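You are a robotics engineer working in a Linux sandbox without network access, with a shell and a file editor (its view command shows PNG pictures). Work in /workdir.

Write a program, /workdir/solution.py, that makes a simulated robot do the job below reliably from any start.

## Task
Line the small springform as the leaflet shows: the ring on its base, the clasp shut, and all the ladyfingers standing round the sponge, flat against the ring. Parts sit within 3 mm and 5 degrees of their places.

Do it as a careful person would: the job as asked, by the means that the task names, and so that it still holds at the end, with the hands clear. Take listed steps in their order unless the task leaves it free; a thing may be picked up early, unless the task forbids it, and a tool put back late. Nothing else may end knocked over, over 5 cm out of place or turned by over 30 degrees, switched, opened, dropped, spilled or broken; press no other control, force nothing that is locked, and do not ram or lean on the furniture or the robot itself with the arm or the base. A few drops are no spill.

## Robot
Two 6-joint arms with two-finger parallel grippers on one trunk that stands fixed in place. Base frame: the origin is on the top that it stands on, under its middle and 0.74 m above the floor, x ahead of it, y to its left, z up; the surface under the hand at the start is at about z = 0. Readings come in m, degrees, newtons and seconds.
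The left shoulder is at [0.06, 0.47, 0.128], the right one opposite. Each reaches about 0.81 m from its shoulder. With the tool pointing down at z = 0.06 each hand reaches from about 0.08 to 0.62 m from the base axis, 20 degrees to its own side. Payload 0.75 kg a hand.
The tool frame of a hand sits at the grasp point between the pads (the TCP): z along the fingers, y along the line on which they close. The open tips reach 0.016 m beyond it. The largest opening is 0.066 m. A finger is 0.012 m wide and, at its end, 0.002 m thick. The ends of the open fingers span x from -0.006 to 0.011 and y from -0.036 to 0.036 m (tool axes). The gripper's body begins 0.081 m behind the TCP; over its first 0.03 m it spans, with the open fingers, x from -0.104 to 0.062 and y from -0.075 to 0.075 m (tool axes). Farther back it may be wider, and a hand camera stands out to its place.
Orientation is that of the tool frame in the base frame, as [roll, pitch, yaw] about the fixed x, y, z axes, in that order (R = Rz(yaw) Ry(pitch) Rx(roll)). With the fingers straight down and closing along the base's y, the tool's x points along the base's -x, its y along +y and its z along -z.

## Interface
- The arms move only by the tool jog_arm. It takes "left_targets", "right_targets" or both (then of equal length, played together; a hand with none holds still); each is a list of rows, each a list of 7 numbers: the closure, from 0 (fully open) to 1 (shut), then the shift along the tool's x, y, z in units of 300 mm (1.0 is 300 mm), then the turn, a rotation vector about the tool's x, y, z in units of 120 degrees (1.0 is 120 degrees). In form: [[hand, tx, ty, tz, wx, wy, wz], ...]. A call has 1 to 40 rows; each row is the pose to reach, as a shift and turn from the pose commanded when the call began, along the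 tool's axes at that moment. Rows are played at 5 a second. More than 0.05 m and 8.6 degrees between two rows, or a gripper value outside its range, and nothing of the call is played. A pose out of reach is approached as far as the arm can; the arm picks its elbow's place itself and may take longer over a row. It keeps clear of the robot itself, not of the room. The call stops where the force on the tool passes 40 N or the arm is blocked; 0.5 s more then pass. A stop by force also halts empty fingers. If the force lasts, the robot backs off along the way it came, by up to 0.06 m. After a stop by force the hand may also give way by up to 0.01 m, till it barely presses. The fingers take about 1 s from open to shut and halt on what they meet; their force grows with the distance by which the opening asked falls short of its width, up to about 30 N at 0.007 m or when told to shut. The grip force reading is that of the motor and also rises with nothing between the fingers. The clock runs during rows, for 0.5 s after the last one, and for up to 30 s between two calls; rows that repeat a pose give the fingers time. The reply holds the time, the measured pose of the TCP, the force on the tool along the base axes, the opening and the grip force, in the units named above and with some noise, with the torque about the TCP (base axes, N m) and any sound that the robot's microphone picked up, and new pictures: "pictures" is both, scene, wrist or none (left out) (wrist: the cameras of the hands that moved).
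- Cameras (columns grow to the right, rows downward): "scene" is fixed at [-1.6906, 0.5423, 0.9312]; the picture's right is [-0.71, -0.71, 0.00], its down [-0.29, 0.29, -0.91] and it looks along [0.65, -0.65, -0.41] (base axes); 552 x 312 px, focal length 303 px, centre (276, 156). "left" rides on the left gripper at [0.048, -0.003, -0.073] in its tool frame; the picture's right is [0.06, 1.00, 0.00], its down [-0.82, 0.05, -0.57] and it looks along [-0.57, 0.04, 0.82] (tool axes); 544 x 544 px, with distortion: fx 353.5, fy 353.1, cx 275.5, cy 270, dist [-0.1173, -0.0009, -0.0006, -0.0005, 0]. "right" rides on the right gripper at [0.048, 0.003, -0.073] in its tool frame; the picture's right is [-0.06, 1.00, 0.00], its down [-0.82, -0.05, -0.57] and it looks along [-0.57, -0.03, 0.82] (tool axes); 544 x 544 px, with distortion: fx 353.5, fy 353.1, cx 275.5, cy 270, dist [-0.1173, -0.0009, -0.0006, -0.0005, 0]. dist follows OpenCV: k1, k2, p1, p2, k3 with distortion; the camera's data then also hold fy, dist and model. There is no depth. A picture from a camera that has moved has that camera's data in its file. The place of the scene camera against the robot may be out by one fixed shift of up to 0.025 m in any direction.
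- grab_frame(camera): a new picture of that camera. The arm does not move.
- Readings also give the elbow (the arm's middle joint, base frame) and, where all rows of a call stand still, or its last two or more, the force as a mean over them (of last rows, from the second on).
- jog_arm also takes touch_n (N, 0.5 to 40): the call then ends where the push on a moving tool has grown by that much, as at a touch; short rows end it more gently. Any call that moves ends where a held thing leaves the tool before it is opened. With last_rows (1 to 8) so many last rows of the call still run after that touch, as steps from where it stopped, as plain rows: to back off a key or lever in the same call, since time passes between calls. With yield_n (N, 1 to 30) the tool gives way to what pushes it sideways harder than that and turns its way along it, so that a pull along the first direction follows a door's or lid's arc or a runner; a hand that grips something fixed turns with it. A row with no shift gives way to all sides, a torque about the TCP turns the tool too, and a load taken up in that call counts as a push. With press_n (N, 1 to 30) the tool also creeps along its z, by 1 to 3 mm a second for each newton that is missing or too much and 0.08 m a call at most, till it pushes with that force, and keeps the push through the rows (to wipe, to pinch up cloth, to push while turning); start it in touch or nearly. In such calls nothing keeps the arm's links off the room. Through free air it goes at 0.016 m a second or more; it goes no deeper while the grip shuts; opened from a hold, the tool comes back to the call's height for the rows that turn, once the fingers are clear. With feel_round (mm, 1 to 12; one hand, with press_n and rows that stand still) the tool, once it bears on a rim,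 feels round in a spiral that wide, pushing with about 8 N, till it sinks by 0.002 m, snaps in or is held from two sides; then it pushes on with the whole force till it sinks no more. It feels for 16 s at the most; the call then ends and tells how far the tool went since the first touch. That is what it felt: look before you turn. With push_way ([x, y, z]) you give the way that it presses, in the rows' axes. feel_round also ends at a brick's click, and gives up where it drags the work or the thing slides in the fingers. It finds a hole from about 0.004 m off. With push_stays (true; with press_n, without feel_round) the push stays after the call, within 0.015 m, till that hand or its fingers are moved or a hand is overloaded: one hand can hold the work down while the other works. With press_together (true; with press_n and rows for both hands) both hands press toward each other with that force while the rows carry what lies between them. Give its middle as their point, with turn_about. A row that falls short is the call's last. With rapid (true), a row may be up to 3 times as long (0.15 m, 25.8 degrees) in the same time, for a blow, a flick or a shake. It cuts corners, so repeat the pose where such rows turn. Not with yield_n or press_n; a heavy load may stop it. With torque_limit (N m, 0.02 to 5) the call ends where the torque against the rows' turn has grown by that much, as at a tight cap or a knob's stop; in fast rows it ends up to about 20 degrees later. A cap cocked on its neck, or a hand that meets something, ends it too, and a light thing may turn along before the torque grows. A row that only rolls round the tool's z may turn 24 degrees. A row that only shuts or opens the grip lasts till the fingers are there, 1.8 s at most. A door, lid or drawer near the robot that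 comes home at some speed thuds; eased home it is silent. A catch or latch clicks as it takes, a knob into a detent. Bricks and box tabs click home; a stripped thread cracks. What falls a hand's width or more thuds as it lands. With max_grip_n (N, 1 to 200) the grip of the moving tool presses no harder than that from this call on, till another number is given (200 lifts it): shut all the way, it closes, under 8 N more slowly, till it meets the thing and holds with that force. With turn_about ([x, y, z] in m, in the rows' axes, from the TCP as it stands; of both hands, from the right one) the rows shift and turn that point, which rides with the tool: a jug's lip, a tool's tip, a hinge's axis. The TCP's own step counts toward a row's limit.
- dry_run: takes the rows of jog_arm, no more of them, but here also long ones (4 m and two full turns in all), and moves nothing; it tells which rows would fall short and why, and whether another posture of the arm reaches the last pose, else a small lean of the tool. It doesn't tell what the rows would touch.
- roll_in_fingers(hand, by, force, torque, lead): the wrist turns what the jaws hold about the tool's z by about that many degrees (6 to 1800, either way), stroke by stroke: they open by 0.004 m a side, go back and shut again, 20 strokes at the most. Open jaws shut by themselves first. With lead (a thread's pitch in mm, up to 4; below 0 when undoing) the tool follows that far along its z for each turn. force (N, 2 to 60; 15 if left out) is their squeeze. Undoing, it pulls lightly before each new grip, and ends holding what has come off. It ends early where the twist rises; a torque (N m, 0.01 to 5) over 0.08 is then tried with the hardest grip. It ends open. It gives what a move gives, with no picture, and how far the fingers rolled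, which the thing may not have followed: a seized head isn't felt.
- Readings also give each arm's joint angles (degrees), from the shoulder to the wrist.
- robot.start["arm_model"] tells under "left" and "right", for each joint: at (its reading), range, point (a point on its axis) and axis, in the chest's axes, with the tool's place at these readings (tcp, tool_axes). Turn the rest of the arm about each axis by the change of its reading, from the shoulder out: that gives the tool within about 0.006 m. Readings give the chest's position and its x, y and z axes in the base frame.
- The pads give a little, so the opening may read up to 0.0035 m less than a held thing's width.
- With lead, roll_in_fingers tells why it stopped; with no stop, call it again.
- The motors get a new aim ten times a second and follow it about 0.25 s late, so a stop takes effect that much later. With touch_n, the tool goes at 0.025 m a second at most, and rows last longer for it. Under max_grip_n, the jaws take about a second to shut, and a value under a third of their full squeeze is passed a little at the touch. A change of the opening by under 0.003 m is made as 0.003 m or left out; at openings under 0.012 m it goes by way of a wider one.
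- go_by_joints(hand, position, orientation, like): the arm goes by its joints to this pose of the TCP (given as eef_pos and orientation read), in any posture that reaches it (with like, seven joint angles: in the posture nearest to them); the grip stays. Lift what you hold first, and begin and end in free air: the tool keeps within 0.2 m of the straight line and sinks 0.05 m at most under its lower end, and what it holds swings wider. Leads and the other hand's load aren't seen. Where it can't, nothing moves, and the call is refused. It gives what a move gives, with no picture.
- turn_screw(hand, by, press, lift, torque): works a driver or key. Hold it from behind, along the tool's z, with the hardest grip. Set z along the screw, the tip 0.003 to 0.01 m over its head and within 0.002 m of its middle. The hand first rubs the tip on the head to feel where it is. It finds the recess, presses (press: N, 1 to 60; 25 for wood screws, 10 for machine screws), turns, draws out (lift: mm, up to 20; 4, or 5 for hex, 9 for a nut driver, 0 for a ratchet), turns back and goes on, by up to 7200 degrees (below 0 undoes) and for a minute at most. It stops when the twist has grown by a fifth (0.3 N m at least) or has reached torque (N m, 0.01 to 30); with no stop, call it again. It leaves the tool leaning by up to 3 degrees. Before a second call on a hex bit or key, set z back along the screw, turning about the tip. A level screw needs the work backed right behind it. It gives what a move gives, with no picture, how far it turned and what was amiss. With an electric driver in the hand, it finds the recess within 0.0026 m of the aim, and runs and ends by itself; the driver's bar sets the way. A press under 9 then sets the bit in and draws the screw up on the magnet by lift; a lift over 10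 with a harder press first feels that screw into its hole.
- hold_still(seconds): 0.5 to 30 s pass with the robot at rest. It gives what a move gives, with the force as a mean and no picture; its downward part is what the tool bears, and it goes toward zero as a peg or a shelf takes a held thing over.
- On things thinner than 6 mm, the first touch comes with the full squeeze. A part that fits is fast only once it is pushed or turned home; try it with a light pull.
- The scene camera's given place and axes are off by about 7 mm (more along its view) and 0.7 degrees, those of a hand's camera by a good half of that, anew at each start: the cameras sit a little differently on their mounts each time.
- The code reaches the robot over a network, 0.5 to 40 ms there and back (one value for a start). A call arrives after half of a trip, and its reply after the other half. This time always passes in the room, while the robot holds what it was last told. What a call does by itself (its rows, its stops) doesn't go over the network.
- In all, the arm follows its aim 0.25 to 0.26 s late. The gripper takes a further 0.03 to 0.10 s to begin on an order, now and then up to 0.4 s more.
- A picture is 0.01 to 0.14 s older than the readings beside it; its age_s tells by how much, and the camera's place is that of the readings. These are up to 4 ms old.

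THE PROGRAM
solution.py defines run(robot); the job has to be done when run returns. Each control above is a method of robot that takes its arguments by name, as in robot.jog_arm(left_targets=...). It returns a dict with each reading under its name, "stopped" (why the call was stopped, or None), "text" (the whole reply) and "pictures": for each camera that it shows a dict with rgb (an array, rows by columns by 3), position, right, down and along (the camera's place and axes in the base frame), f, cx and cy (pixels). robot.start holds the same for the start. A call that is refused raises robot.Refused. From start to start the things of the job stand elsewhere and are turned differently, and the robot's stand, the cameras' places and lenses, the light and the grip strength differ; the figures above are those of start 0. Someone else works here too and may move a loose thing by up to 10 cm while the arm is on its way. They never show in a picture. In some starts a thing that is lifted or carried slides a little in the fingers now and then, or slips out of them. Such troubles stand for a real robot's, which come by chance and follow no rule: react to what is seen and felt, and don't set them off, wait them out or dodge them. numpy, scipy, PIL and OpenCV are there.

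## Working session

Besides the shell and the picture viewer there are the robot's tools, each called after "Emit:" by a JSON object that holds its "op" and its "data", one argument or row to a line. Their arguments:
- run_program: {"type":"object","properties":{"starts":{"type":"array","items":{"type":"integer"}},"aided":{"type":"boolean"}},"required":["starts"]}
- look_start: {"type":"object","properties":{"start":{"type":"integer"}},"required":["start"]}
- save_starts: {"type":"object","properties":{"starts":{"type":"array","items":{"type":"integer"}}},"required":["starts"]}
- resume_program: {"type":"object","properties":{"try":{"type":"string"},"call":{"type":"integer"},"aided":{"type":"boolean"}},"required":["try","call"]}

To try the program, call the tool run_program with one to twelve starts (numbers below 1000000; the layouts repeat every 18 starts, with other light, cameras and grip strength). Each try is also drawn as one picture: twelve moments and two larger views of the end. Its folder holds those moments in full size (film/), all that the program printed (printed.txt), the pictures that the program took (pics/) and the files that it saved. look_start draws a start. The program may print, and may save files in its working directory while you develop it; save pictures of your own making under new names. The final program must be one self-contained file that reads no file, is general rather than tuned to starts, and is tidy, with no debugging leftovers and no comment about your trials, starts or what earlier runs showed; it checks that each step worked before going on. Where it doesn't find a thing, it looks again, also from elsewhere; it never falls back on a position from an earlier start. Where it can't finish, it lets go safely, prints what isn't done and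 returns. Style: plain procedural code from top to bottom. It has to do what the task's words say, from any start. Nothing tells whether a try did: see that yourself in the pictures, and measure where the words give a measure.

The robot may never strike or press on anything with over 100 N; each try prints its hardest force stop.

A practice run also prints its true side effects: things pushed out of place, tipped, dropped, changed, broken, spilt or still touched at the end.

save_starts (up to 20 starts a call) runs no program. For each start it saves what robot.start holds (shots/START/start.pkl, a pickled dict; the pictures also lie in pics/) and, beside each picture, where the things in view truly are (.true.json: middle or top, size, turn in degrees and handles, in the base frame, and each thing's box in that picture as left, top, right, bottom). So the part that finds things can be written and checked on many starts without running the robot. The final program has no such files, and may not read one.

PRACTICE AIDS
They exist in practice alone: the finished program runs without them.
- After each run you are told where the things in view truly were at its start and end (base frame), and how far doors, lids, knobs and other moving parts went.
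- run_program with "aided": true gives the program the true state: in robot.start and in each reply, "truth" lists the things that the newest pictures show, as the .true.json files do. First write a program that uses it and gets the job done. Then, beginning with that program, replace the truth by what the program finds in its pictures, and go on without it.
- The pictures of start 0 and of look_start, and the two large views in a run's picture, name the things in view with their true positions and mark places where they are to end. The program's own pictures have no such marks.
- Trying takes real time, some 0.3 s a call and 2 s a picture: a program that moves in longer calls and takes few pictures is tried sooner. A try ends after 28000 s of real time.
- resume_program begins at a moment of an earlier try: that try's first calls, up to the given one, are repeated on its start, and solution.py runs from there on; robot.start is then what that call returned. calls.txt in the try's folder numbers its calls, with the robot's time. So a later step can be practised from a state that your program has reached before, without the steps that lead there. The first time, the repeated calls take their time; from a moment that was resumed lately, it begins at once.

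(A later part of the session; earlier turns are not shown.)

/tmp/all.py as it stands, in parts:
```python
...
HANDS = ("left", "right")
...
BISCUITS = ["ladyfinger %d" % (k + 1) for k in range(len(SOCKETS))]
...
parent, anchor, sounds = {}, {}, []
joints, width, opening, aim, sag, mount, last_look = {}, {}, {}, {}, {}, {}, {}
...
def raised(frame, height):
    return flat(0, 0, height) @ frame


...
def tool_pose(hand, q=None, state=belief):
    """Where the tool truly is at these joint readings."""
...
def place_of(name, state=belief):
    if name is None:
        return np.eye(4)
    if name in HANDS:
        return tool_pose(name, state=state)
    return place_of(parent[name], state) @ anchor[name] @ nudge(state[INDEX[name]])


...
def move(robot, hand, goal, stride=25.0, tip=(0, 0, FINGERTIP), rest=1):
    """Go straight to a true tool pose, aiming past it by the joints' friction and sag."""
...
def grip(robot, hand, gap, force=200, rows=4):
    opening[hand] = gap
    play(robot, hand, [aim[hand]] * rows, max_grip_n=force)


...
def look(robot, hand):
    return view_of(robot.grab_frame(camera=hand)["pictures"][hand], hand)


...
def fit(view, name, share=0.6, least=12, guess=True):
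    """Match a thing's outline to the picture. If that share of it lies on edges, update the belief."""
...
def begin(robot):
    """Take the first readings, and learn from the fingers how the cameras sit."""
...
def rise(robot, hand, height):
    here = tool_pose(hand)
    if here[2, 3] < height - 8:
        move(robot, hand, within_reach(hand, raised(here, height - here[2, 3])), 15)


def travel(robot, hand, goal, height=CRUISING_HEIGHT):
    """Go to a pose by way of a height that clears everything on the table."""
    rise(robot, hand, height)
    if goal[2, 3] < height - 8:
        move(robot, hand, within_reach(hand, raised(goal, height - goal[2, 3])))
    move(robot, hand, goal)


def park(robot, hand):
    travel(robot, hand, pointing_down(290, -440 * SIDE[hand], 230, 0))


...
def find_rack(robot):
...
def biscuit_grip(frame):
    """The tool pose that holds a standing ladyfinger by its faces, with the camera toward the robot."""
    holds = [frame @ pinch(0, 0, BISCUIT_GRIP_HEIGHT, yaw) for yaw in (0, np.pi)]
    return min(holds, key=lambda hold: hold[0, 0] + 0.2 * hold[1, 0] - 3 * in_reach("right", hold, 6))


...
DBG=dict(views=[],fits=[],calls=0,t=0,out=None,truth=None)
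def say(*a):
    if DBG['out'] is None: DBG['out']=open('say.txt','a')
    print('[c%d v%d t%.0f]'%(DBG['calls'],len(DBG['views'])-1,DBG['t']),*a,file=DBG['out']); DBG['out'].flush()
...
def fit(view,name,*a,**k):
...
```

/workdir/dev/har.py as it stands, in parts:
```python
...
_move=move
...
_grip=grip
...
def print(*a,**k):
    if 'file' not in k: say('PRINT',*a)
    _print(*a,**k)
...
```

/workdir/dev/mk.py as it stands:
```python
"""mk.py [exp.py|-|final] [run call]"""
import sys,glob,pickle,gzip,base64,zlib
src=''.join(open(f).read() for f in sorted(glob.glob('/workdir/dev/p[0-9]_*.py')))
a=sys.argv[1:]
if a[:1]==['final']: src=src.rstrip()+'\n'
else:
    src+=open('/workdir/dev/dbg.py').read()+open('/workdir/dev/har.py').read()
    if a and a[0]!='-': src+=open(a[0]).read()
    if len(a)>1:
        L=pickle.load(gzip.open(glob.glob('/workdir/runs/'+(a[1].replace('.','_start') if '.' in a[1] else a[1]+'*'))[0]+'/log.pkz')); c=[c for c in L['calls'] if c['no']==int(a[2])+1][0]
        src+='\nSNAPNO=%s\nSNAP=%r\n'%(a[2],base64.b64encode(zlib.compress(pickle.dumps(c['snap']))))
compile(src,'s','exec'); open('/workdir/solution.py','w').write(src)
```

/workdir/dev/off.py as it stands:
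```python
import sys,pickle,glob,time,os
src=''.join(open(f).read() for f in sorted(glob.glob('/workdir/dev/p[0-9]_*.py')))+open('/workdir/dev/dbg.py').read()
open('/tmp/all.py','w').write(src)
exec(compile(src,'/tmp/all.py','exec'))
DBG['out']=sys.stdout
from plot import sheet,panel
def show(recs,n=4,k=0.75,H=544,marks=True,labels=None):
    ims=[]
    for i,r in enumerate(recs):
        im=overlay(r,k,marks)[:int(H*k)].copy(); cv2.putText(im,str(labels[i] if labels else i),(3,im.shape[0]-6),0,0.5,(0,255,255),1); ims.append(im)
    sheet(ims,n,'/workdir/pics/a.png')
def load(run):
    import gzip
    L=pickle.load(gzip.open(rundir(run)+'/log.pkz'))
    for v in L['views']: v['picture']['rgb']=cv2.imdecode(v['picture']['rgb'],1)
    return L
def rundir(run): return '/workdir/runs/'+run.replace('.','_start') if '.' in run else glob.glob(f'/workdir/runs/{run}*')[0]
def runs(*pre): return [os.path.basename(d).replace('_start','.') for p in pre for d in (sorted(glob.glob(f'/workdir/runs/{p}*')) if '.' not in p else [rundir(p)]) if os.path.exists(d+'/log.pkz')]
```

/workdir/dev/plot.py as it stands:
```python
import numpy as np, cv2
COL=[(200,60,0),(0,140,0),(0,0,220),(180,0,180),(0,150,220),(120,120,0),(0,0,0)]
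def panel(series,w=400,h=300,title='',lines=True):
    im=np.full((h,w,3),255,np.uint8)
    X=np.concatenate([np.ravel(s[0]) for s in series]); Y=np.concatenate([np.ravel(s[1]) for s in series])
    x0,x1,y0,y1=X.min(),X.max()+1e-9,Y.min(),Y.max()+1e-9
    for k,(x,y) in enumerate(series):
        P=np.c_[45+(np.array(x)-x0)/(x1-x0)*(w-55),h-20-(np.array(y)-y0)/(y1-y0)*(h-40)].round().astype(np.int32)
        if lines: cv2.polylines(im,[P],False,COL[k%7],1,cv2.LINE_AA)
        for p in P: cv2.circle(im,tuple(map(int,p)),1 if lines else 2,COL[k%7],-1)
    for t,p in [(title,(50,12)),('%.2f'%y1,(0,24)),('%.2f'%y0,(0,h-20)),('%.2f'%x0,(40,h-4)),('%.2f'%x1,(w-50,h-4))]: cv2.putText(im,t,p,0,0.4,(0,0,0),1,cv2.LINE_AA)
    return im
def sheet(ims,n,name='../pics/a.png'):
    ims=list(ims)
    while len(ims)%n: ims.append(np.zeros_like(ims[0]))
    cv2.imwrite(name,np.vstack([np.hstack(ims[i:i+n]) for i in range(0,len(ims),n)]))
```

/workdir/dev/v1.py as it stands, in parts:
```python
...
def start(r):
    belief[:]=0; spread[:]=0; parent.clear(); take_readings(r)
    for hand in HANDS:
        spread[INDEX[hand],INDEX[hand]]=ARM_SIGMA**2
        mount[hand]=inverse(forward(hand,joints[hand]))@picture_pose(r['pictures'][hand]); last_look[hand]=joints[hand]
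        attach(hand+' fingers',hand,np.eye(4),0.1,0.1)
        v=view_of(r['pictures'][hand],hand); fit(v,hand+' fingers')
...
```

Emit:
{"op": "resume_program", "data": {
  "try": "013_start2",
  "call": 108,
  "aided": true
}}

```text
start 2: the program ran to its end; ended at 261 s after 77 calls; force stops 0; side effects: ladyfinger broken; ladyfinger broken; ladyfinger broken; ladyfinger broken; ladyfinger broken; ladyfinger is still touched; picture: runs/015_start2/film.png
truly, at the start (base frame, m): small pan base middle [0.329, 0.025, 0.015], turned 135.0 degrees; small pan ring middle [0.371, 0.248, 0.026], turned -91.0 degrees; ladyfinger middle [0.407, -0.296, 0.052], turned -167.0 degrees; ladyfinger middle [0.399, -0.261, 0.052], turned -167.0 degrees; ladyfinger middle [0.391, -0.226, 0.052], turned -167.0 degrees; ladyfinger middle [0.383, -0.191, 0.052], turned -167.0 degrees; ladyfinger middle [0.375, -0.156, 0.052], turned -167.0 degrees; ladyfinger middle [0.368, -0.121, 0.052], turned -167.0 degrees; ladyfinger middle [0.352, -0.309, 0.052], turned -167.0 degrees; ladyfinger middle [0.344, -0.273, 0.052], turned -167.0 degrees; ladyfinger middle [0.336, -0.238, 0.052], turned -167.0 degrees; ladyfinger middle [0.329, -0.203, 0.052], turned -167.0 degrees; ladyfinger middle [0.321, -0.168, 0.052], turned -167.0 degrees; ladyfinger middle [0.313, -0.133, 0.052], turned -167.0 degrees; striped tea towel middle [0.37, -0.43, 0.023], its own corners [[0.37, -0.462, 0.001], [0.48, -0.37, 0.009], [0.367, -0.375, 0.039], [0.214, -0.519, 0.001]], 21% lying open; springform leaflet middle [0.586, 0.119, 0.133], turned -86.0 degrees
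truly, at the end (base frame, m): small pan base middle [0.174, -0.072, 0.015], turned 143.0 degrees; small pan ring middle [0.173, -0.073, 0.029], turned -126.0 degrees; ladyfinger middle [0.399, -0.261, 0.052], turned -167.0 degrees; ladyfinger middle [0.368, -0.121, 0.052], turned -167.0 degrees; ladyfinger middle [0.352, -0.309, 0.052], turned -167.0 degrees; ladyfinger middle [0.344, -0.272, 0.052], turned -168.0 degrees; ladyfinger middle [0.336, -0.239, 0.052], turned -167.0 degrees; ladyfinger middle [-11.0, 22.3, -60.7], turned -167.0 degrees; ladyfinger middle [-11.0, 23.299, -60.7], turned -167.0 degrees; ladyfinger middle [-11.0, 24.3, -60.7], turned -167.0 degrees; biscuit rack middle [0.36, -0.215, 0.015], turned -77.0 degrees; striped tea towel middle [0.37, -0.43, 0.023], its own corners [[0.37, -0.462, 0.001], [0.48, -0.37, 0.009], [0.367, -0.375, 0.039], [0.214, -0.519, 0.001]], 21% lying open; cream bakery box lid middle [0.288, -0.06, -0.308], turned to 0.0 degrees (shut 90.0, open 0.0)
truly, parts that move: cream bakery box lid turns from 90 (shut) to 0 (open) degrees: 0 at the start, 0 to 0 on the way, 0 at the end; cream bakery box right lid wing turns from 90 (shut) to 0 (open) degrees: 0 at the start, 0 to 0 on the way, 0 at the end
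_grip(robot,'right',gap,f,rows); r=DBG['last']; return '%.1f/%.0f'%(width['right'],r['right_finger_force'])
                ~~~~~^^^^^^^^^^^^^^^^^^^^^^^^^^
  File "solution.py", line 307, in grip
    play(robot, hand, [aim[hand]] * rows, max_grip_n=force)
    ~~~~^^^^^^^^^^^^^^^^^^^^^^^^^^^^^^^^^^^^^^^^^^^^^^^^^^^
  File "solution.py", line 258, in play
    raise Trouble("the %s arm was stopped: %s" % (hand, reply["stopped"] or "out of reach"))
<run_path>.Trouble: the right arm was stopped: stopped in row 4 (right hand): the held thing left the tool; the commanded pose is now the measured one
```

```bash
cd /workdir; grep -E "RES|!!" runs/015*/say.txt | cut -c1-200
```

```text
[c129 v-1 t181] !! None ['heard: crash']
[c136 v1 t188] RES [(14, 200), (9.5, 200)] 10.0/1 10.0/0 9.8/1 10.0/0 10.0/0 10.0/0 9.6/0 BROKE
[c150 v1 t216] RES [(9.5, 200)] 9.6/2 9.8/1 10.0/1 10.0/1 10.0/1 9.0/16 10.0/1
[c153 v1 t220] !! None ['heard: crash']
[c160 v3 t228] RES [(14, 200), (9, 200)] 8.4/0 BROKE
[c164 v3 t234] !! None ['heard: crash']
[c171 v5 t242] RES [(9, 200)] 9.6/2 8.4/0 BROKE
[c175 v5 t249] !! None ['heard: crash']
[c182 v7 t256] RES [(9, 4)] 9.6/3 8.6/32 BROKE
[c185 v7 t261] !! stopped in row 4 (right hand): the held thing left the tool; the commanded pose is now the measured one ['heard: crash', 'stopped in row 4 (right hand): the held thing left the tool;
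```

```bash
cd /workdir/dev; cat > x6.py <<'EOF'

PLANS=([(0,12)],[(0,10)],[(0,8)],[(0,7)],[(0,5)],[(0,4)],[(14,7),(0,7)],[(14,12),(0,12)],[(7,12)],[(7,7)],[(0,15)])
def experiment(robot):
    left=list(BISCUITS[1:])
    def g(gap,f,rows=4):
        t=DBG['t']
        try: _grip(robot,'right',gap,f,rows)
        except Trouble: pass
        r=DBG['last']; return '%.1f/%.0f'%(width['right'],r['right_finger_force'])
    def nxt():
        name=left.pop(0); g(26,200); sounds.clear()
        travel(robot, "right", raised(biscuit_grip(place_of(name)), 45))
        for height in (22, 0):
            view = look(robot, "right"); fit(view, "rack"); fit(view, name)
            move(robot, "right", raised(biscuit_grip(place_of(name)), height), 8)
    for plan in PLANS:
        out=[]
        for k in range(10):
            g(22+k*0.7,plan[0][1])
            out.append([g(*p) for p in plan][-1])
            if sounds:
                out.append('BROKE')
                if not left: say('RES',plan,*out); return
                nxt(); break
        say('RES',plan,*out)
    g(26,4)
EOF
python3 mk.py x6.py 013.2 108
```

```text
(no output)
```

Emit:
{"op": "resume_program", "data": {
  "try": "013_start2",
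  "call": 108
}}

```text
start 2: the program ran to its end; ended at 478 s after 196 calls; force stops 0; side effects: ladyfinger broken; ladyfinger broken; ladyfinger broken; ladyfinger broken; ladyfinger broken; ladyfinger broken; picture: runs/016_start2/film.png
truly, at the start (base frame, m): small pan base middle [0.329, 0.025, 0.015], turned 135.0 degrees; small pan ring middle [0.371, 0.248, 0.026], turned -91.0 degrees; ladyfinger middle [0.407, -0.296, 0.052], turned -167.0 degrees; ladyfinger middle [0.399, -0.261, 0.052], turned -167.0 degrees; ladyfinger middle [0.391, -0.226, 0.052], turned -167.0 degrees; ladyfinger middle [0.383, -0.191, 0.052], turned -167.0 degrees; ladyfinger middle [0.375, -0.156, 0.052], turned -167.0 degrees; ladyfinger middle [0.368, -0.121, 0.052], turned -167.0 degrees; ladyfinger middle [0.352, -0.309, 0.052], turned -167.0 degrees; ladyfinger middle [0.344, -0.273, 0.052], turned -167.0 degrees; ladyfinger middle [0.336, -0.238, 0.052], turned -167.0 degrees; ladyfinger middle [0.329, -0.203, 0.052], turned -167.0 degrees; ladyfinger middle [0.321, -0.168, 0.052], turned -167.0 degrees; ladyfinger middle [0.313, -0.133, 0.052], turned -167.0 degrees; striped tea towel middle [0.37, -0.43, 0.023], its own corners [[0.37, -0.462, 0.001], [0.48, -0.37, 0.009], [0.367, -0.375, 0.039], [0.214, -0.519, 0.001]], 21% lying open; springform leaflet middle [0.586, 0.119, 0.133], turned -86.0 degrees
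truly, at the end (base frame, m): small pan base middle [0.174, -0.072, 0.015], turned 143.0 degrees; small pan ring middle [0.173, -0.073, 0.029], turned -126.0 degrees; ladyfinger middle [0.399, -0.261, 0.052], turned -167.0 degrees; ladyfinger middle [0.391, -0.226, 0.052], turned -167.0 degrees; ladyfinger middle [0.383, -0.191, 0.052], turned -167.0 degrees; ladyfinger middle [0.375, -0.156, 0.052], turned -167.0 degrees; ladyfinger middle [0.368, -0.121, 0.052], turned -167.0 degrees; ladyfinger middle [0.336, -0.239, 0.052], turned -167.0 degrees; ladyfinger middle [-11.0, 22.3, -60.7], turned -167.0 degrees; ladyfinger middle [-11.0, 23.299, -60.7], turned -167.0 degrees; ladyfinger middle [-11.0, 24.299, -60.7], turned -168.0 degrees; biscuit rack middle [0.36, -0.215, 0.015], turned -77.0 degrees; springform leaflet middle [0.586, 0.119, 0.133], turned -86.0 degrees; striped tea towel middle [0.37, -0.43, 0.023], its own corners [[0.37, -0.462, 0.001], [0.48, -0.37, 0.009], [0.367, -0.375, 0.039], [0.214, -0.519, 0.001]], 21% lying open; cream bakery box lid middle [0.288, -0.06, -0.308], turned to 0.0 degrees (shut 90.0, open 0.0); cream bakery box right lid wing middle [0.195, -0.062, -0.308], turned to 0.0 degrees (shut 90.0, open 0.0)
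truly, parts that move: cream bakery box lid turns from 90 (shut) to 0 (open) degrees: 0 at the start, 0 to 0 on the way, 0 at the end; cream bakery box right lid wing turns from 90 (shut) to 0 (open) degrees: 0 at the start, 0 to 0 on the way, 0 at the end
```

```bash
cd /workdir; grep -E "RES|!!" runs/016*/say.txt | cut -c1-200
```

```text
[c114 v-1 t156] !! None ['heard: crash']
[c121 v1 t164] RES [(0, 12)] 9.0/12 9.0/10 2.8/14 BROKE
[c141 v1 t203] RES [(0, 10)] 9.0/12 8.8/20 8.8/20 8.8/20 9.0/14 8.8/16 8.8/21 8.8/20 8.8/16 8.8/17
[c161 v1 t243] RES [(0, 8)] 8.8/16 9.0/11 9.0/10 8.8/18 8.8/16 9.0/10 9.0/9 8.8/18 8.8/16 8.8/16
[c181 v1 t282] RES [(0, 7)] 9.4/5 8.8/18 9.2/8 9.0/18 9.6/5 8.8/17 9.2/11 8.8/19 8.8/15 9.6/5
[c183 v1 t286] !! None ['heard: crash']
[c190 v3 t294] RES [(0, 5)] 5.2/8 BROKE
[c198 v3 t308] !! stopped in row 4 (right hand): the held thing left the tool; the commanded pose is now the measured one ['heard: crash', 'stopped in row 4 (right hand): the held thing left the tool;
[c205 v5 t316] RES [(0, 4)] 9.6/3 8.8/18 9.0/10 0.0/0 BROKE
[c220 v5 t340] !! None ['heard: crash']
[c227 v7 t347] RES [(14, 7), (0, 7)] 9.4/5 8.8/18 9.0/12 9.0/16 9.2/7 BROKE
[c257 v7 t399] RES [(14, 12), (0, 12)] 8.8/21 9.0/11 9.0/10 8.8/19 8.8/16 9.0/13 9.0/10 8.8/21 9.0/15 9.0/13
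[c277 v7 t439] RES [(7, 12)] 10.0/0 8.8/19 8.8/19 8.8/19 8.8/15 9.0/10 9.0/8 8.8/17 8.8/17 8.8/20
[c285 v7 t454] !! None ['heard: crash']
[c292 v9 t461] RES [(7, 7)] 9.4/5 8.8/18 9.0/11 9.2/6 BROKE
[c296 v9 t468] !! None ['heard: crash']
[c303 v11 t477] RES [(0, 15)] 8.8/15 8.8/22 BROKE
```

```bash
cd /workdir/dev; grep -h "grip" ../runs/012*/say.txt ../runs/011*/say.txt | cut -c1-80 | awk '{print $5,$6,$8,$9,$10,$11,$12}' | tr '\n' ';'; cat > x6.py <<'EOF'

def experiment(robot):
    def order(gap,f,dz=0.0005):
        return robot.jog_arm(right_targets=[[1-gap/66,0,0,dz,0,0,0]],max_grip_n=f)
    try: say(robot.r.dry_run(right_targets=[[0.5,0,0,0,0,0,0]]))
    except Exception as e: say(e)
    sg=1
    for a,b,f,n in ((66,0,4,45),(66,0,10,30),(66,20,200,12),(66,30,4,30)):
        grip(robot,'right',a,200); t0=DBG['t']; sg=-sg
        r=order(b,f,0.002*sg); out=[]
        for k in range(n):
            out.append('%.2f:%.1f/%.0f'%(r['time']-t0,r['right_width']*1000,r['right_finger_force']))
            _time.sleep(0.03); r=robot.r.grab_frame(camera='scene')
        say('RES',(a,b,f),*out)
EOF
python3 mk.py x6.py 013.2 108
```

```text
left (0,) w 3.0 f 33.0 F;left (18,) w 18.0 f 0.0 F;left (np.float64(30.948405794352894),) w 31.0 f 0.2 F;left (0,) 6} w 20.8 f 33.5;left (34,) w 33.8 f 0.0 F;left (0,) w 2.2 f 33.5 F;left (18,) w 18.2 f 0.1 F;left (0,) w 2.8 f 33.0 F;left (18,) w 17.8 f 0.1 F;left (np.float64(30.948405794352894),) w 31.0 f 0.1 F;left (0,) 6} w 20.8 f 33.5;left (34,) w 33.8 f 0.0 F;left (0,) 6} w 20.8 f 33.4;left (34,) w 33.8 f 0.1 F;left (0,) w 2.2 f 33.2 F;left (18,) w 18.2 f 0.1 F;left (0,) w 3.0 f 32.7 F;left (18,) w 17.9 f 0.1 F;left (np.float64(30.948405794352894),) w 31.1 f 0.0 F;left (np.float64(30.948405794352894),) w 31.1 f 0.0 F;left (0,) 6} w 20.7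 f 33.4;left (34,) w 33.7 f 0.1 F;left (0,) w 3.0 f 32.7 F;left (0,) w 3.0 f 33.0 F;left (18,) w 18.2 f 0.1 F;left (np.float64(30.948405794352894),) w 31.0 f 0.0 F;
```

Emit:
{"op": "resume_program", "data": {
  "try": "013_start2",
  "call": 108
}}

```text
start 2: the program ran to its end; ended at 151 s after 4 calls; force stops 0; side effects: ladyfinger broken; bit~0/5 is still touched; picture: runs/017_start2/film.png
truly, at the start (base frame, m): small pan base middle [0.329, 0.025, 0.015], turned 135.0 degrees; small pan ring middle [0.371, 0.248, 0.026], turned -91.0 degrees; ladyfinger middle [0.407, -0.296, 0.052], turned -167.0 degrees; ladyfinger middle [0.399, -0.261, 0.052], turned -167.0 degrees; ladyfinger middle [0.391, -0.226, 0.052], turned -167.0 degrees; ladyfinger middle [0.383, -0.191, 0.052], turned -167.0 degrees; ladyfinger middle [0.375, -0.156, 0.052], turned -167.0 degrees; ladyfinger middle [0.368, -0.121, 0.052], turned -167.0 degrees; ladyfinger middle [0.352, -0.309, 0.052], turned -167.0 degrees; ladyfinger middle [0.344, -0.273, 0.052], turned -167.0 degrees; ladyfinger middle [0.336, -0.238, 0.052], turned -167.0 degrees; ladyfinger middle [0.329, -0.203, 0.052], turned -167.0 degrees; ladyfinger middle [0.321, -0.168, 0.052], turned -167.0 degrees; ladyfinger middle [0.313, -0.133, 0.052], turned -167.0 degrees; striped tea towel middle [0.37, -0.43, 0.023], its own corners [[0.37, -0.462, 0.001], [0.48, -0.37, 0.009], [0.367, -0.375, 0.039], [0.214, -0.519, 0.001]], 21% lying open; springform leaflet middle [0.586, 0.119, 0.133], turned -86.0 degrees
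truly, at the end (base frame, m): small pan base middle [0.174, -0.072, 0.015], turned 143.0 degrees; small pan ring middle [0.173, -0.073, 0.029], turned -126.0 degrees; ladyfinger middle [0.407, -0.296, 0.052], turned -168.0 degrees; ladyfinger middle [0.368, -0.121, 0.052], turned -167.0 degrees; ladyfinger middle [0.344, -0.273, 0.052], turned -167.0 degrees; ladyfinger middle [0.336, -0.238, 0.052], turned -167.0 degrees; ladyfinger middle [0.329, -0.203, 0.052], turned -167.0 degrees; ladyfinger middle [0.322, -0.175, 0.051], turned -167.0 degrees; ladyfinger middle [-11.0, 24.3, -60.7], turned -168.0 degrees; biscuit rack middle [0.36, -0.215, 0.015], turned -78.0 degrees; striped tea towel middle [0.37, -0.43, 0.023], its own corners [[0.37, -0.462, 0.001], [0.48, -0.37, 0.009], [0.367, -0.375, 0.039], [0.214, -0.519, 0.001]], 21% lying open; springform leaflet middle [0.586, 0.119, 0.133], turned -86.0 degrees; cream bakery box lid middle [0.288, -0.06, -0.308], turned to 0.0 degrees (shut 90.0, open 0.0); cream bakery box right lid wing middle [0.195, -0.062, -0.308], turned to 0.0 degrees (shut 90.0, open 0.0)
truly, parts that move: cream bakery box lid turns from 90 (shut) to 0 (open) degrees: 0 at the start, 0 to 0 on the way, 0 at the end; cream bakery box right lid wing turns from 90 (shut) to 0 (open) degrees: 0 at the start, 0 to 0 on the way, 0 at the end
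Traceback (most recent call last):
  File "solution.py", line 1165, in run
    globals().get('experiment',_run)(spy)
    ~~~~~~~~~~~~~~~~~~~~~~~~~~~~~~~~^^^^^
  File "solution.py", line 1183, in experiment
    out.append('%.2f:%.1f/%.0f'%(r['time']-t0,r['right_width']*1000,r['right_finger_force']))
                                 ~^^^^^^^^
KeyError: 'time'
```

```bash
cd /workdir; cat runs/017*/say.txt | cut -c1-900
```

```text
[c108 v-1 t0] {'stopped': None, 'text': 'every row is in reach', 'every row is in reach': '', 'pictures': {}}
[c109 v-1 t146] grip right (66, 200) {} w 66.0 f 0.1 F [0.6, 0.4, 3.1]
[c110 v-1 t151] !! None ['heard: crash']
[c110 v-1 t151] Traceback (most recent call last):
  File "solution.py", line 1165, in run
    globals().get('experiment',_run)(spy)
    ~~~~~~~~~~~~~~~~~~~~~~~~~~~~~~~~^^^^^
  File "solution.py", line 1183, in experiment
    out.append('%.2f:%.1f/%.0f'%(r['time']-t0,r['right_width']*1000,r['right_finger_force']))
                                 ~^^^^^^^^
KeyError: 'time'
```

```bash
cd /workdir/dev; cat > x6.py <<'EOF'

def experiment(robot):
    rise(robot,'right',135)
    def g(gap,f,rows=1):
        t=DBG['t']; _grip(robot,'right',gap,f,rows); return width['right'],DBG['t']-t
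    for L in (200,12,7,3):
        out=[]
        for k in range(12):
            a,_=g(24,200); b,t=g(18-0.7*k,L); out.append('%.1f>(%.1f)%.1f[%.1f]'%(a,18-0.7*k,b,t))
        say('RES',L,*out)
    out=[]
    for k in range(16):
        a,_=g(20+0.23*k,200); b,t=g(13,3); out.append('(%.2f)%.1f>%.1f[%.1f]'%(20+0.23*k,a,b,t))
    say('RES phase',*out)
    for L in (200,3):
      for top in (24,14):
        g(top+8,200); g(top,200); out=[]
        for k in range(1,13):
            b,t=g(top-0.5*k,L); out.append('(%.1f)%.1f[%.1f]'%(top-0.5*k,b,t))
        say('RES small',L,*out)
    for L in (200,3):
        out=[]
        for end in (13,12,11,10.3,10,9.7,9.4,9):
            g(20,200); t=DBG['t']
            r=robot.jog_arm(right_targets=[[1-w/66,0,0,0,0,0,0] for w in np.linspace(20,end,21)[1:]],max_grip_n=L); out.append('(%.1f)%.1f[%.1f]'%(end,r['right_width']*1000,r['time']-t))
        say('RES ramp',L,*out)
EOF
python3 mk.py x6.py 013.2 108
```

```text
(no output)
```

Emit:
{"op": "resume_program", "data": {
  "try": "013_start2",
  "call": 108
}}

```text
start 2: the program ran to its end; ended at 417 s after 217 calls; force stops 0; side effects: ladyfinger broken; picture: runs/018_start2/film.png
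truly, at the start (base frame, m): small pan base middle [0.329, 0.025, 0.015], turned 135.0 degrees; small pan ring middle [0.371, 0.248, 0.026], turned -91.0 degrees; ladyfinger middle [0.407, -0.296, 0.052], turned -167.0 degrees; ladyfinger middle [0.399, -0.261, 0.052], turned -167.0 degrees; ladyfinger middle [0.391, -0.226, 0.052], turned -167.0 degrees; ladyfinger middle [0.383, -0.191, 0.052], turned -167.0 degrees; ladyfinger middle [0.375, -0.156, 0.052], turned -167.0 degrees; ladyfinger middle [0.368, -0.121, 0.052], turned -167.0 degrees; ladyfinger middle [0.352, -0.309, 0.052], turned -167.0 degrees; ladyfinger middle [0.344, -0.273, 0.052], turned -167.0 degrees; ladyfinger middle [0.336, -0.238, 0.052], turned -167.0 degrees; ladyfinger middle [0.329, -0.203, 0.052], turned -167.0 degrees; ladyfinger middle [0.321, -0.168, 0.052], turned -167.0 degrees; ladyfinger middle [0.313, -0.133, 0.052], turned -167.0 degrees; striped tea towel middle [0.37, -0.43, 0.023], its own corners [[0.37, -0.462, 0.001], [0.48, -0.37, 0.009], [0.367, -0.375, 0.039], [0.214, -0.519, 0.001]], 21% lying open; springform leaflet middle [0.586, 0.119, 0.133], turned -86.0 degrees
truly, at the end (base frame, m): small pan base middle [0.174, -0.072, 0.015], turned 143.0 degrees; small pan ring middle [0.173, -0.073, 0.029], turned -126.0 degrees; ladyfinger middle [0.407, -0.296, 0.052], turned -167.0 degrees; ladyfinger middle [0.399, -0.261, 0.052], turned -167.0 degrees; ladyfinger middle [0.391, -0.226, 0.052], turned -167.0 degrees; ladyfinger middle [0.383, -0.191, 0.052], turned -167.0 degrees; ladyfinger middle [0.375, -0.156, 0.052], turned -167.0 degrees; ladyfinger middle [0.368, -0.121, 0.052], turned -167.0 degrees; ladyfinger middle [0.352, -0.309, 0.052], turned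 -167.0 degrees; ladyfinger middle [0.344, -0.273, 0.052], turned -167.0 degrees; ladyfinger middle [0.336, -0.238, 0.052], turned -167.0 degrees; ladyfinger middle [0.329, -0.203, 0.052], turned -167.0 degrees; ladyfinger middle [0.321, -0.168, 0.052], turned -167.0 degrees; ladyfinger middle [-11.0, 24.299, -60.7], turned -168.0 degrees; biscuit rack middle [0.36, -0.215, 0.015], turned -77.0 degrees; striped tea towel middle [0.37, -0.43, 0.023], its own corners [[0.37, -0.462, 0.001], [0.48, -0.37, 0.009], [0.367, -0.375, 0.039], [0.214, -0.519, 0.001]], 21% lying open
truly, parts that move: cream bakery box lid turns from 90 (shut) to 0 (open) degrees: 0 at the start, 0 to 0 on the way, 0 at the end
```

```bash
cd /workdir; cat runs/018*/say.txt | cut -c1-900
```

```text
[c109 v-1 t146] !! None ['heard: crash']
[c109 v-1 t146] move right [ 326.3 -135.4  135. ] yaw 12 err [-1.4 -1.  -2.4] [-0.5  0.3  0.2] F [-0.3, 0.6, -5.6] w 3.6
[c133 v-1 t168] RES 200 24.4>(18.0)18.4[0.9] 24.4>(17.3)17.6[0.9] 24.4>(16.6)16.4[0.9] 24.4>(15.9)15.6[0.9] 24.4>(15.2)15.6[0.9] 24.4>(14.5)14.4[0.9] 24.4>(13.8)13.6[1.2] 24.4>(13.1)13.6[0.9] 24.4>(12.4)12.4[0.9] 24.4>(11.7)11.6[1.0] 24.4>(11.0)11.6[0.9] 24.4>(10.3)10.4[0.9]
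[c157 v-1 t195] RES 12 24.4>(18.0)18.4[0.9] 24.4>(17.3)16.8[0.9] 23.8>(16.6)16.4[0.9] 24.4>(15.9)15.6[1.1] 24.4>(15.2)15.6[1.1] 24.4>(14.5)14.6[1.1] 23.6>(13.8)13.6[1.1] 23.6>(13.1)12.4[2.1] 24.4>(12.4)12.2[1.1] 24.2>(11.7)11.2[1.3] 24.2>(11.0)12.4[2.0] 24.4>(10.3)12.4[2.0]
[c181 v-1 t220] RES 7 24.4>(18.0)18.4[1.0] 24.4>(17.3)18.4[0.9] 24.4>(16.6)15.8[1.1] 24.4>(15.9)17.6[1.2] 24.4>(15.2)15.6[0.9] 24.4>(14.5)14.4[1.1] 24.4>(13.8)15.6[1.3] 23.8>(13.1)14.8[1.1] 23.8>(12.4)11.8[1.8] 23.8>(11.7)10.8[1.9] 23.8>(11.0)10.8[1.3] 23.8>(10.3)10.8[1.3]
[c205 v-1 t245] RES 3 23.8>(18.0)16.8[1.0] 23.8>(17.3)16.8[0.9] 23.8>(16.6)16.8[0.9] 23.8>(15.9)16.8[0.9] 23.8>(15.2)13.8[1.1] 23.8>(14.5)13.8[1.1] 23.8>(13.8)13.8[1.1] 23.8>(13.1)13.8[1.1] 23.8>(12.4)10.8[1.3] 23.8>(11.7)10.8[1.4] 23.8>(11.0)10.8[1.3] 23.8>(10.3)10.8[1.3]
[c237 v-1 t276] RES phase (20.00)19.8>12.8[1.0] (20.23)19.8>12.8[0.9] (20.46)20.8>13.8[0.9] (20.69)20.8>13.8[1.0] (20.92)20.8>13.8[0.9] (21.15)20.8>13.8[0.9] (21.38)21.8>11.8[1.1] (21.61)21.8>11.8[1.3] (21.84)21.8>11.8[1.1] (22.07)21.8>12.8[1.1] (22.30)21.8>11.8[1.1] (22.53)22.8>12.8[1.1] (22.76)22.8>12.8[1.2] (22.99)22.8>12.8[1.1] (23.22)22.8>12.8[1.1] (23.45)23.8>13.8[1.1]
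[c251 v-1 t288] RES small 200 (23.5)23.8[0.7] (23.0)23.8[0.7] (22.5)23.8[0.7] (22.0)20.8[1.2] (21.5)20.8[0.8] (21.0)20.8[0.7] (20.5)20.8[0.7] (20.0)20.8[0.7] (19.5)20.8[0.7] (19.0)17.8[1.3] (18.5)17.8[0.7] (18.0)17.8[0.7]
[c265 v-1 t299] RES small 200 (13.5)13.8[0.7] (13.0)13.8[0.8] (12.5)13.8[0.7] (12.0)10.8[1.2] (11.5)10.8[0.7] (11.0)10.8[0.7] (10.5)10.8[0.8] (10.0)10.8[0.7] (9.5)9.6[1.2] (9.0)9.6[0.7] (8.5)9.6[0.7] (8.0)9.6[0.7]
[c279 v-1 t312] RES small 3 (23.5)23.6[0.7] (23.0)23.6[0.7] (22.5)23.6[0.7] (22.0)22.6[1.3] (21.5)22.6[0.7] (21.0)21.6[1.2] (20.5)21.6[0.7] (20.0)20.6[1.2] (19.5)20.6[0.7] (19.0)19.6[1.3] (18.5)19.6[0.7] (18.0)18.4[1.2]
[c293 v-1 t324] RES small 3 (13.5)13.6[0.8] (13.0)13.6[0.7] (12.5)13.6[0.7] (12.0)12.4[1.2] (11.5)12.4[0.7] (11.0)10.8[1.3] (10.5)10.8[0.7] (10.0)10.8[0.7] (9.5)8.6[1.2] (9.0)8.6[0.7] (8.5)8.6[0.8] (8.0)8.6[0.7]
[c309 v-1 t369] RES ramp 200 (13.0)13.6[4.5] (12.0)13.6[4.5] (11.0)11.6[4.9] (10.3)10.6[4.5] (10.0)10.4[5.2] (9.7)10.4[4.7] (9.4)9.4[4.9] (9.0)8.8[4.7]
[c325 v-1 t417] RES ramp 3 (13.0)12.0[4.5] (12.0)12.0[4.5] (11.0)12.0[4.5] (10.3)13.6[5.3] (10.0)8.8[5.7] (9.7)10.6[5.2] (9.4)8.6[5.2] (9.0)9.4[5.2]
```

```bash
cd /workdir/dev; cat > t6.py <<'EOF'
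exec(open('off.py').read())
import gzip
for run in runs('00','010','011','012','013'):
    L=pickle.load(gzip.open(rundir(run)+'/log.pkz'))
    for h in HANDS:
        out=[];last=None
        for c in L['calls']:
            if c['n']=='jog_arm' and 'r' in c:
                w=round(c['r'][h+'_width']*1000,2); ask=66*(1-c['k'][h+'_targets'][-1][0]) if h+'_targets' in c['k'] else -1
                if w!=last: out.append('(%.1f)%.1f'%(ask,w))
                last=w
        if len(out)>1: print(run,h,*out)
for run in ('015.2',):
    L=pickle.load(gzip.open(rundir(run)+'/log.pkz')); h='right'
    print(*['(%.1f,%s)%.1f/%.0f'%(66*(1-c['k'][h+'_targets'][-1][0]),c['k'].get('max_grip_n'),c['r'][h+'_width']*1000,c['r'][h+'_finger_force'])+'*'*('crash' in c['r']['text']) for c in L['calls'] if c['n']=='jog_arm' and 'r' in c and 'max_grip_n' in c['k']])
for k in range(18):
    s=pickle.load(open(f'/workdir/shots/{k}/start.pkl','rb')); print(k,s['left_width'],s['right_width'],end='; ')
EOF
python3 t6.py
```

```text
007.4 left (66.0)66.0 (24.0)24.1 (0.0)2.3 (20.0)20.1
008.4 left (46.0)46.2 (44.0)43.2 (40.0)40.3
009.4 left (46.1)46.2 (41.5)41.3 (36.9)37.3 (33.2)33.3 (28.9)29.4 (25.6)25.4 (18.0)17.5 (14.0)13.5 (10.0)11.6 (5.0)10.6 (24.0)23.8
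010.4 left (30.0)29.7 (30.0)29.0 (22.0)22.8 (18.0)20.8 (14.0)20.5 (26.0)26.1 (26.0)26.4 (0.0)3.0
011.4 left (66.0)66.0 (30.0)30.0 (0.0)3.0 (18.0)18.2 (49.8)50.2 (46.5)45.9 (43.6)42.9 (40.0)39.9 (35.6)36.0 (30.6)31.0 (24.9)25.1 (30.9)31.0 (38.0)38.0
012.0 left (66.0)66.1 (30.0)30.1 (66.0)66.1 (30.0)30.1 (66.0)66.1 (30.0)30.1
012.1 left (66.0)66.0 (30.0)30.0 (66.0)66.0 (30.0)30.0 (66.0)66.0 (30.0)30.0
012.10 left (66.0)66.0 (30.0)30.0 (0.0)3.0 (18.0)18.0 (66.0)66.0 (50.0)50.0 (46.7)47.0 (43.9)44.0 (40.2)40.0 (35.8)35.9 (30.7)31.0 (24.9)25.0 (30.9)31.0 (38.0)38.0 (0.0)20.8 (34.0)33.8 (66.0)65.8 (18.0)18.0 (0.0)2.2 (18.0)18.2
012.2 left (66.0)66.0 (30.0)30.0 (0.0)2.8 (18.0)17.8 (66.0)66.0 (50.2)49.8 (47.3)46.8 (44.5)43.8 (40.8)40.8 (36.2)36.0 (30.9)31.0 (24.9)25.0 (30.9)31.0 (38.0)38.0 (0.0)20.8 (34.0)33.8 (66.0)65.8 (38.0)37.8 (0.0)20.8 (34.0)33.8 (66.0)65.8 (18.0)18.2 (0.0)2.2 (18.0)18.2
012.3 left (66.0)66.0 (30.0)30.0 (0.0)3.0 (0.0)2.9 (0.0)3.0 (18.0)17.9 (66.0)66.0 (50.0)50.1 (46.9)47.1 (44.0)43.9 (40.3)40.0 (35.9)36.0 (30.7)31.1 (24.9)25.1 (30.9)31.1 (66.0)66.0 (41.4)41.0 (37.5)37.1 (32.9)33.1 (30.4)30.2 (27.7)27.0 (24.9)24.1 (30.9)31.1 (38.0)38.1 (0.0)20.7 (34.0)33.7
012.5 left (66.0)66.0 (30.0)30.0 (0.0)3.0
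013.2 right (66.0)66.0 (26.0)26.0 (0.0)8.8 (22.0)21.8 (26.0)25.8 (0.0)9.6 (22.0)21.6 (26.0)25.6 (0.0)9.0 (22.0)22.0 (66.0)65.6
(22.0,200)22.0/0 (14.0,200)14.0/0 (9.5,200)10.0/1 (22.7,200)23.0/0 (14.0,200)14.0/0 (9.5,200)10.0/0 (23.4,200)23.0/0 (14.0,200)14.0/0 (9.5,200)9.8/1 (24.1,200)23.8/0 (14.0,200)13.8/0 (9.5,200)10.0/0 (24.8,200)24.8/0 (14.0,200)14.0/0 (9.5,200)10.0/0 (25.5,200)25.0/0 (14.0,200)14.0/0 (9.5,200)10.0/0 (26.2,200)26.0/0 (14.0,200)14.0/0 (9.5,200)9.6/0* (26.0,200)25.6/0 (22.0,200)21.6/0 (9.5,200)9.6/2 (22.7,200)22.6/0 (9.5,200)9.8/1 (23.4,200)23.8/0 (9.5,200)10.0/1 (24.1,200)23.8/0 (9.5,200)10.0/1 (24.8,200)24.8/0 (9.5,200)10.0/1 (25.5,200)26.0/0 (9.5,200)9.0/16 (26.2,200)26.0/0 (9.5,200)10.0/1 (22.0,200)21.8/0 (14.0,200)14.0/0 (9.0,200)8.4/0* (26.0,200)26.4/0 (22.0,200)21.6/0 (9.0,200)9.6/2 (22.7,200)22.6/0 (9.0,200)8.4/0* (26.0,200)26.4/0 (22.0,4)22.4/0 (9.0,4)9.6/3 (22.7,4)22.6/0 (9.0,4)8.6/32* (26.0,200)25.6/0 (22.0,4)21.6/0 (14.0,4)14.6/0 (9.0,4)8.6/32*
0 0.0661 0.0661; 1 0.066 0.066; 2 0.066 0.066; 3 0.066 0.066; 4 0.066 0.066; 5 0.066 0.066; 6 0.066 0.066; 7 0.066 0.066; 8 0.066 0.066; 9 0.066 0.066; 10 0.066 0.066; 11 0.066 0.066; 12 0.0659 0.0659; 13 0.0661 0.0661; 14 0.0659 0.0659; 15 0.0661 0.0661; 16 0.0659 0.0659; 17 0.0659 0.0659; 
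```

```bash
cd /workdir/dev; cat > x6.py <<'EOF'

def experiment(robot):
    opening['right']=26
    left=list(BISCUITS)
    def g(gap,f,rows=1):
        t=DBG['t']
        try: _grip(robot,'right',gap,f,rows)
        except Trouble: pass
        return width['right'],DBG['last']['right_finger_force'],DBG['t']-t
    def nxt():
        name=left.pop(0); g(26,200); sounds.clear()
        travel(robot, "right", raised(biscuit_grip(place_of(name)), 45))
        for height in (22, 0):
            view = look(robot, "right"); fit(view, "rack"); fit(view, name)
            move(robot, "right", raised(biscuit_grip(place_of(name)), height), 8)
    rise(robot,'right',135)
    for top in (13,15,20):
        out=[]
        for k in range(12):
            g(26,200); a=g(top,200)[0]; ask=10.2-0.13*k; b,f,t=g(ask,8); out.append('%.1f>(%.1f)%.1f[%.1f]'%(a,ask,b,t))
        say('RES free',*out)
    out=[]
    for k in range(24):
        ask=(26,18.3,25.3,17)[k%4]; b,f,t=g(ask,8); out.append('(%.1f)%.1f[%.1f]'%(ask,b,t))
    say('RES walk',*out)
    nxt()
    for top,ask in ((14,9.7),(20,9.7),(20,0),(14,0),(14,9.2)):
        out=[]
        for k in range(14):
            g(26+k*0.3,8); a=g(top+k*0.15,8)[0]; b,f,t=g(ask,8); out.append('%.1f>%.1f/%.0f'%(a,b,f))
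            if sounds: out.append('BROKE'); nxt()
        say('RES',top,ask,*out)
    g(26,200)
EOF
python3 mk.py x6.py 013.2 108
```

```text
(no output)
```

Emit:
{"op": "resume_program", "data": {
  "try": "013_start2",
  "call": 108
}}

```text
start 2: the program ran to its end; ended at 529 s after 350 calls; force stops 0; side effects: ladyfinger is still touched; picture: runs/019_start2/film.png
truly, at the start (base frame, m): small pan base middle [0.329, 0.025, 0.015], turned 135.0 degrees; small pan ring middle [0.371, 0.248, 0.026], turned -91.0 degrees; ladyfinger middle [0.407, -0.296, 0.052], turned -167.0 degrees; ladyfinger middle [0.399, -0.261, 0.052], turned -167.0 degrees; ladyfinger middle [0.391, -0.226, 0.052], turned -167.0 degrees; ladyfinger middle [0.383, -0.191, 0.052], turned -167.0 degrees; ladyfinger middle [0.375, -0.156, 0.052], turned -167.0 degrees; ladyfinger middle [0.368, -0.121, 0.052], turned -167.0 degrees; ladyfinger middle [0.352, -0.309, 0.052], turned -167.0 degrees; ladyfinger middle [0.344, -0.273, 0.052], turned -167.0 degrees; ladyfinger middle [0.336, -0.238, 0.052], turned -167.0 degrees; ladyfinger middle [0.329, -0.203, 0.052], turned -167.0 degrees; ladyfinger middle [0.321, -0.168, 0.052], turned -167.0 degrees; ladyfinger middle [0.313, -0.133, 0.052], turned -167.0 degrees; striped tea towel middle [0.37, -0.43, 0.023], its own corners [[0.37, -0.462, 0.001], [0.48, -0.37, 0.009], [0.367, -0.375, 0.039], [0.214, -0.519, 0.001]], 21% lying open; springform leaflet middle [0.586, 0.119, 0.133], turned -86.0 degrees
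truly, at the end (base frame, m): small pan base middle [0.174, -0.072, 0.015], turned 143.0 degrees; small pan ring middle [0.173, -0.073, 0.029], turned -126.0 degrees; ladyfinger middle [0.383, -0.191, 0.052], turned -167.0 degrees; ladyfinger middle [0.368, -0.121, 0.052], turned -167.0 degrees; ladyfinger middle [0.344, -0.273, 0.052], turned -167.0 degrees; ladyfinger middle [0.336, -0.238, 0.052], turned -167.0 degrees; ladyfinger middle [0.329, -0.203, 0.052], turned -167.0 degrees; ladyfinger middle [0.321, -0.168, 0.052], turned -167.0 degrees; ladyfinger middle [0.313, -0.138, 0.052], turned -167.0 degrees; biscuit rack middle [0.36, -0.215, 0.015], turned -77.0 degrees; striped tea towel middle [0.37, -0.43, 0.023], its own corners [[0.37, -0.462, 0.001], [0.48, -0.37, 0.009], [0.367, -0.375, 0.039], [0.214, -0.519, 0.001]], 21% lying open; springform leaflet middle [0.586, 0.119, 0.133], turned -86.0 degrees; cream bakery box lid middle [0.288, -0.06, -0.308], turned to 0.0 degrees (shut 90.0, open 0.0); cream bakery box right lid wing middle [0.195, -0.062, -0.308], turned to 0.0 degrees (shut 90.0, open 0.0)
truly, parts that move: cream bakery box lid turns from 90 (shut) to 0 (open) degrees: 0 at the start, 0 to 0 on the way, 0 at the end; cream bakery box right lid wing turns from 90 (shut) to 0 (open) degrees: 0 at the start, 0 to 0 on the way, 0 at the end
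```

```bash
cd /workdir; grep -E "RES|!!|Error" runs/019*/say.txt | cut -c1-900
```

```text
[c145 v-1 t181] RES free 13.0>(10.2)10.0[1.2] 13.0>(10.1)10.0[1.2] 13.0>(9.9)10.0[1.2] 13.0>(9.8)10.0[1.3] 13.0>(9.7)10.0[0.7] 13.0>(9.5)10.0[1.3] 13.0>(9.4)10.0[0.7] 13.0>(9.3)10.0[1.3] 13.0>(9.2)10.0[1.2] 13.0>(9.0)10.0[1.2] 13.0>(8.9)10.0[0.9] 13.0>(8.8)10.0[0.9]
[c181 v-1 t219] RES free 15.0>(10.2)12.0[1.5] 15.0>(10.1)10.4[1.5] 15.4>(9.9)12.4[0.7] 15.2>(9.8)10.8[1.5] 14.8>(9.7)11.0[1.8] 15.2>(9.5)12.0[1.4] 15.2>(9.4)11.6[1.5] 14.4>(9.3)11.4[1.4] 15.4>(9.2)8.6[0.9] 14.6>(9.0)8.6[0.9] 14.6>(8.9)11.6[1.5] 14.6>(8.8)11.6[1.5]
[c217 v-1 t256] RES free 19.6>(10.2)10.6[0.9] 19.6>(10.1)10.8[1.0] 19.8>(9.9)11.6[1.1] 20.0>(9.8)11.6[1.2] 20.0>(9.7)11.2[1.7] 20.4>(9.5)11.2[1.8] 20.2>(9.4)11.2[1.1] 20.4>(9.3)13.2[1.2] 20.4>(9.2)11.2[2.0] 20.4>(9.0)14.8[1.2] 19.8>(8.9)11.0[1.1] 20.0>(8.8)14.2[1.2]
[c241 v-1 t282] RES walk (26.0)26.2[1.1] (18.3)18.6[1.1] (25.3)24.8[1.0] (17.0)16.0[1.1] (26.0)25.8[0.9] (18.3)19.8[0.9] (25.3)24.8[0.9] (17.0)15.8[1.7] (26.0)25.8[0.9] (18.3)19.8[1.1] (25.3)24.8[0.9] (17.0)18.4[1.1] (26.0)25.8[0.9] (18.3)20.4[0.9] (25.3)25.6[0.9] (17.0)16.4[1.6] (26.0)26.4[1.0] (18.3)18.0[0.9] (25.3)25.2[0.9] (17.0)16.0[1.7] (26.0)26.0[0.9] (18.3)17.2[1.6] (25.3)25.2[0.9] (17.0)16.0[1.7]
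[c289 v1 t336] RES 14 9.7 14.0>11.0/0 14.0>11.0/0 14.0>11.0/0 15.2>12.4/0 15.2>10.0/0 16.0>10.0/1 16.0>10.6/0 16.6>10.6/0 16.6>11.2/0 16.4>10.4/0 14.8>12.0/0 16.8>11.0/0 18.2>10.6/0 17.6>11.6/0
[c331 v1 t384] RES 20 9.7 19.6>10.6/0 20.6>10.0/0 20.0>14.0/0 21.2>12.4/0 21.2>12.4/0 21.6>10.2/0 22.2>10.2/0 22.2>14.0/0 22.8>12.0/1 22.6>10.6/0 22.6>10.6/0 20.6>11.6/0 20.6>11.0/0 24.2>10.0/0
[c373 v1 t433] RES 20 0 19.8>9.0/10 20.0>9.0/10 20.6>9.2/6 21.6>8.8/18 21.0>8.8/18 22.0>8.8/16 21.8>8.8/16 21.8>8.8/17 22.4>9.0/13 23.6>8.8/18 23.0>9.2/6 23.2>9.2/8 23.2>9.2/8 24.2>8.8/19
[c415 v1 t481] RES 14 0 14.0>9.0/10 14.0>9.0/9 14.0>9.0/10 15.2>8.8/19 15.2>8.8/19 16.0>8.8/16 16.0>8.8/17 16.0>9.0/15 16.0>8.8/17 16.8>9.0/11 17.2>9.0/10 17.2>9.2/9 17.2>9.0/10 18.0>8.8/19
[c457 v1 t528] RES 14 9.2 14.0>10.8/0 14.0>11.8/0 14.8>9.6/2 14.6>11.6/0 15.2>9.6/4 15.6>9.6/2 15.6>8.8/18 16.0>9.0/16 16.0>9.0/15 17.0>10.4/0 17.6>11.6/0 14.4>9.6/4 18.0>9.6/9 18.2>9.6/4
```

```bash
cd /workdir/dev; cat > x6.py <<'EOF'

def experiment(robot):
    begin(robot)
    park(robot,'left')
    find_rack(robot)
    left=list(BISCUITS[1:5])
    def g(gap,f,rows=1):
        t=DBG['t']
        try: _grip(robot,'right',gap,f,rows)
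        except Trouble: pass
        return width['right'],DBG['last']['right_finger_force'],DBG['t']-t
    def nxt():
        name=left.pop(); g(26,200); sounds.clear()
        travel(robot, "right", raised(biscuit_grip(place_of(name)), 45))
        for height in (22, 0):
            view = look(robot, "right"); fit(view, "rack"); fit(view, name)
            move(robot, "right", raised(biscuit_grip(place_of(name)), height), 8)
    nxt(); out=[]
    for k in range(30):
        g(26+k%5*0.3,8); g(17+k%7*0.3,8); a=g(11.7+(k%3-1)*0.6,200)[0]; b,f,t=g(a-3.6,8)
        _move(robot,'right',raised(tool_pose('right'),1.5 if k%2==0 else -1.5)); f2=DBG['last']['right_finger_force']
        out.append('%.1f>%.1f/%.0f'%(a,b,f)+('(then %.0f)'%f2 if abs(f2-f)>1 else ''))
        if sounds: out.append('%.1f BROKE'%a); nxt()
    say('RES',*sorted(out))
    g(26,200); rise(robot,'right',135)
EOF
python3 mk.py x6.py
```

```text
(no output)
```

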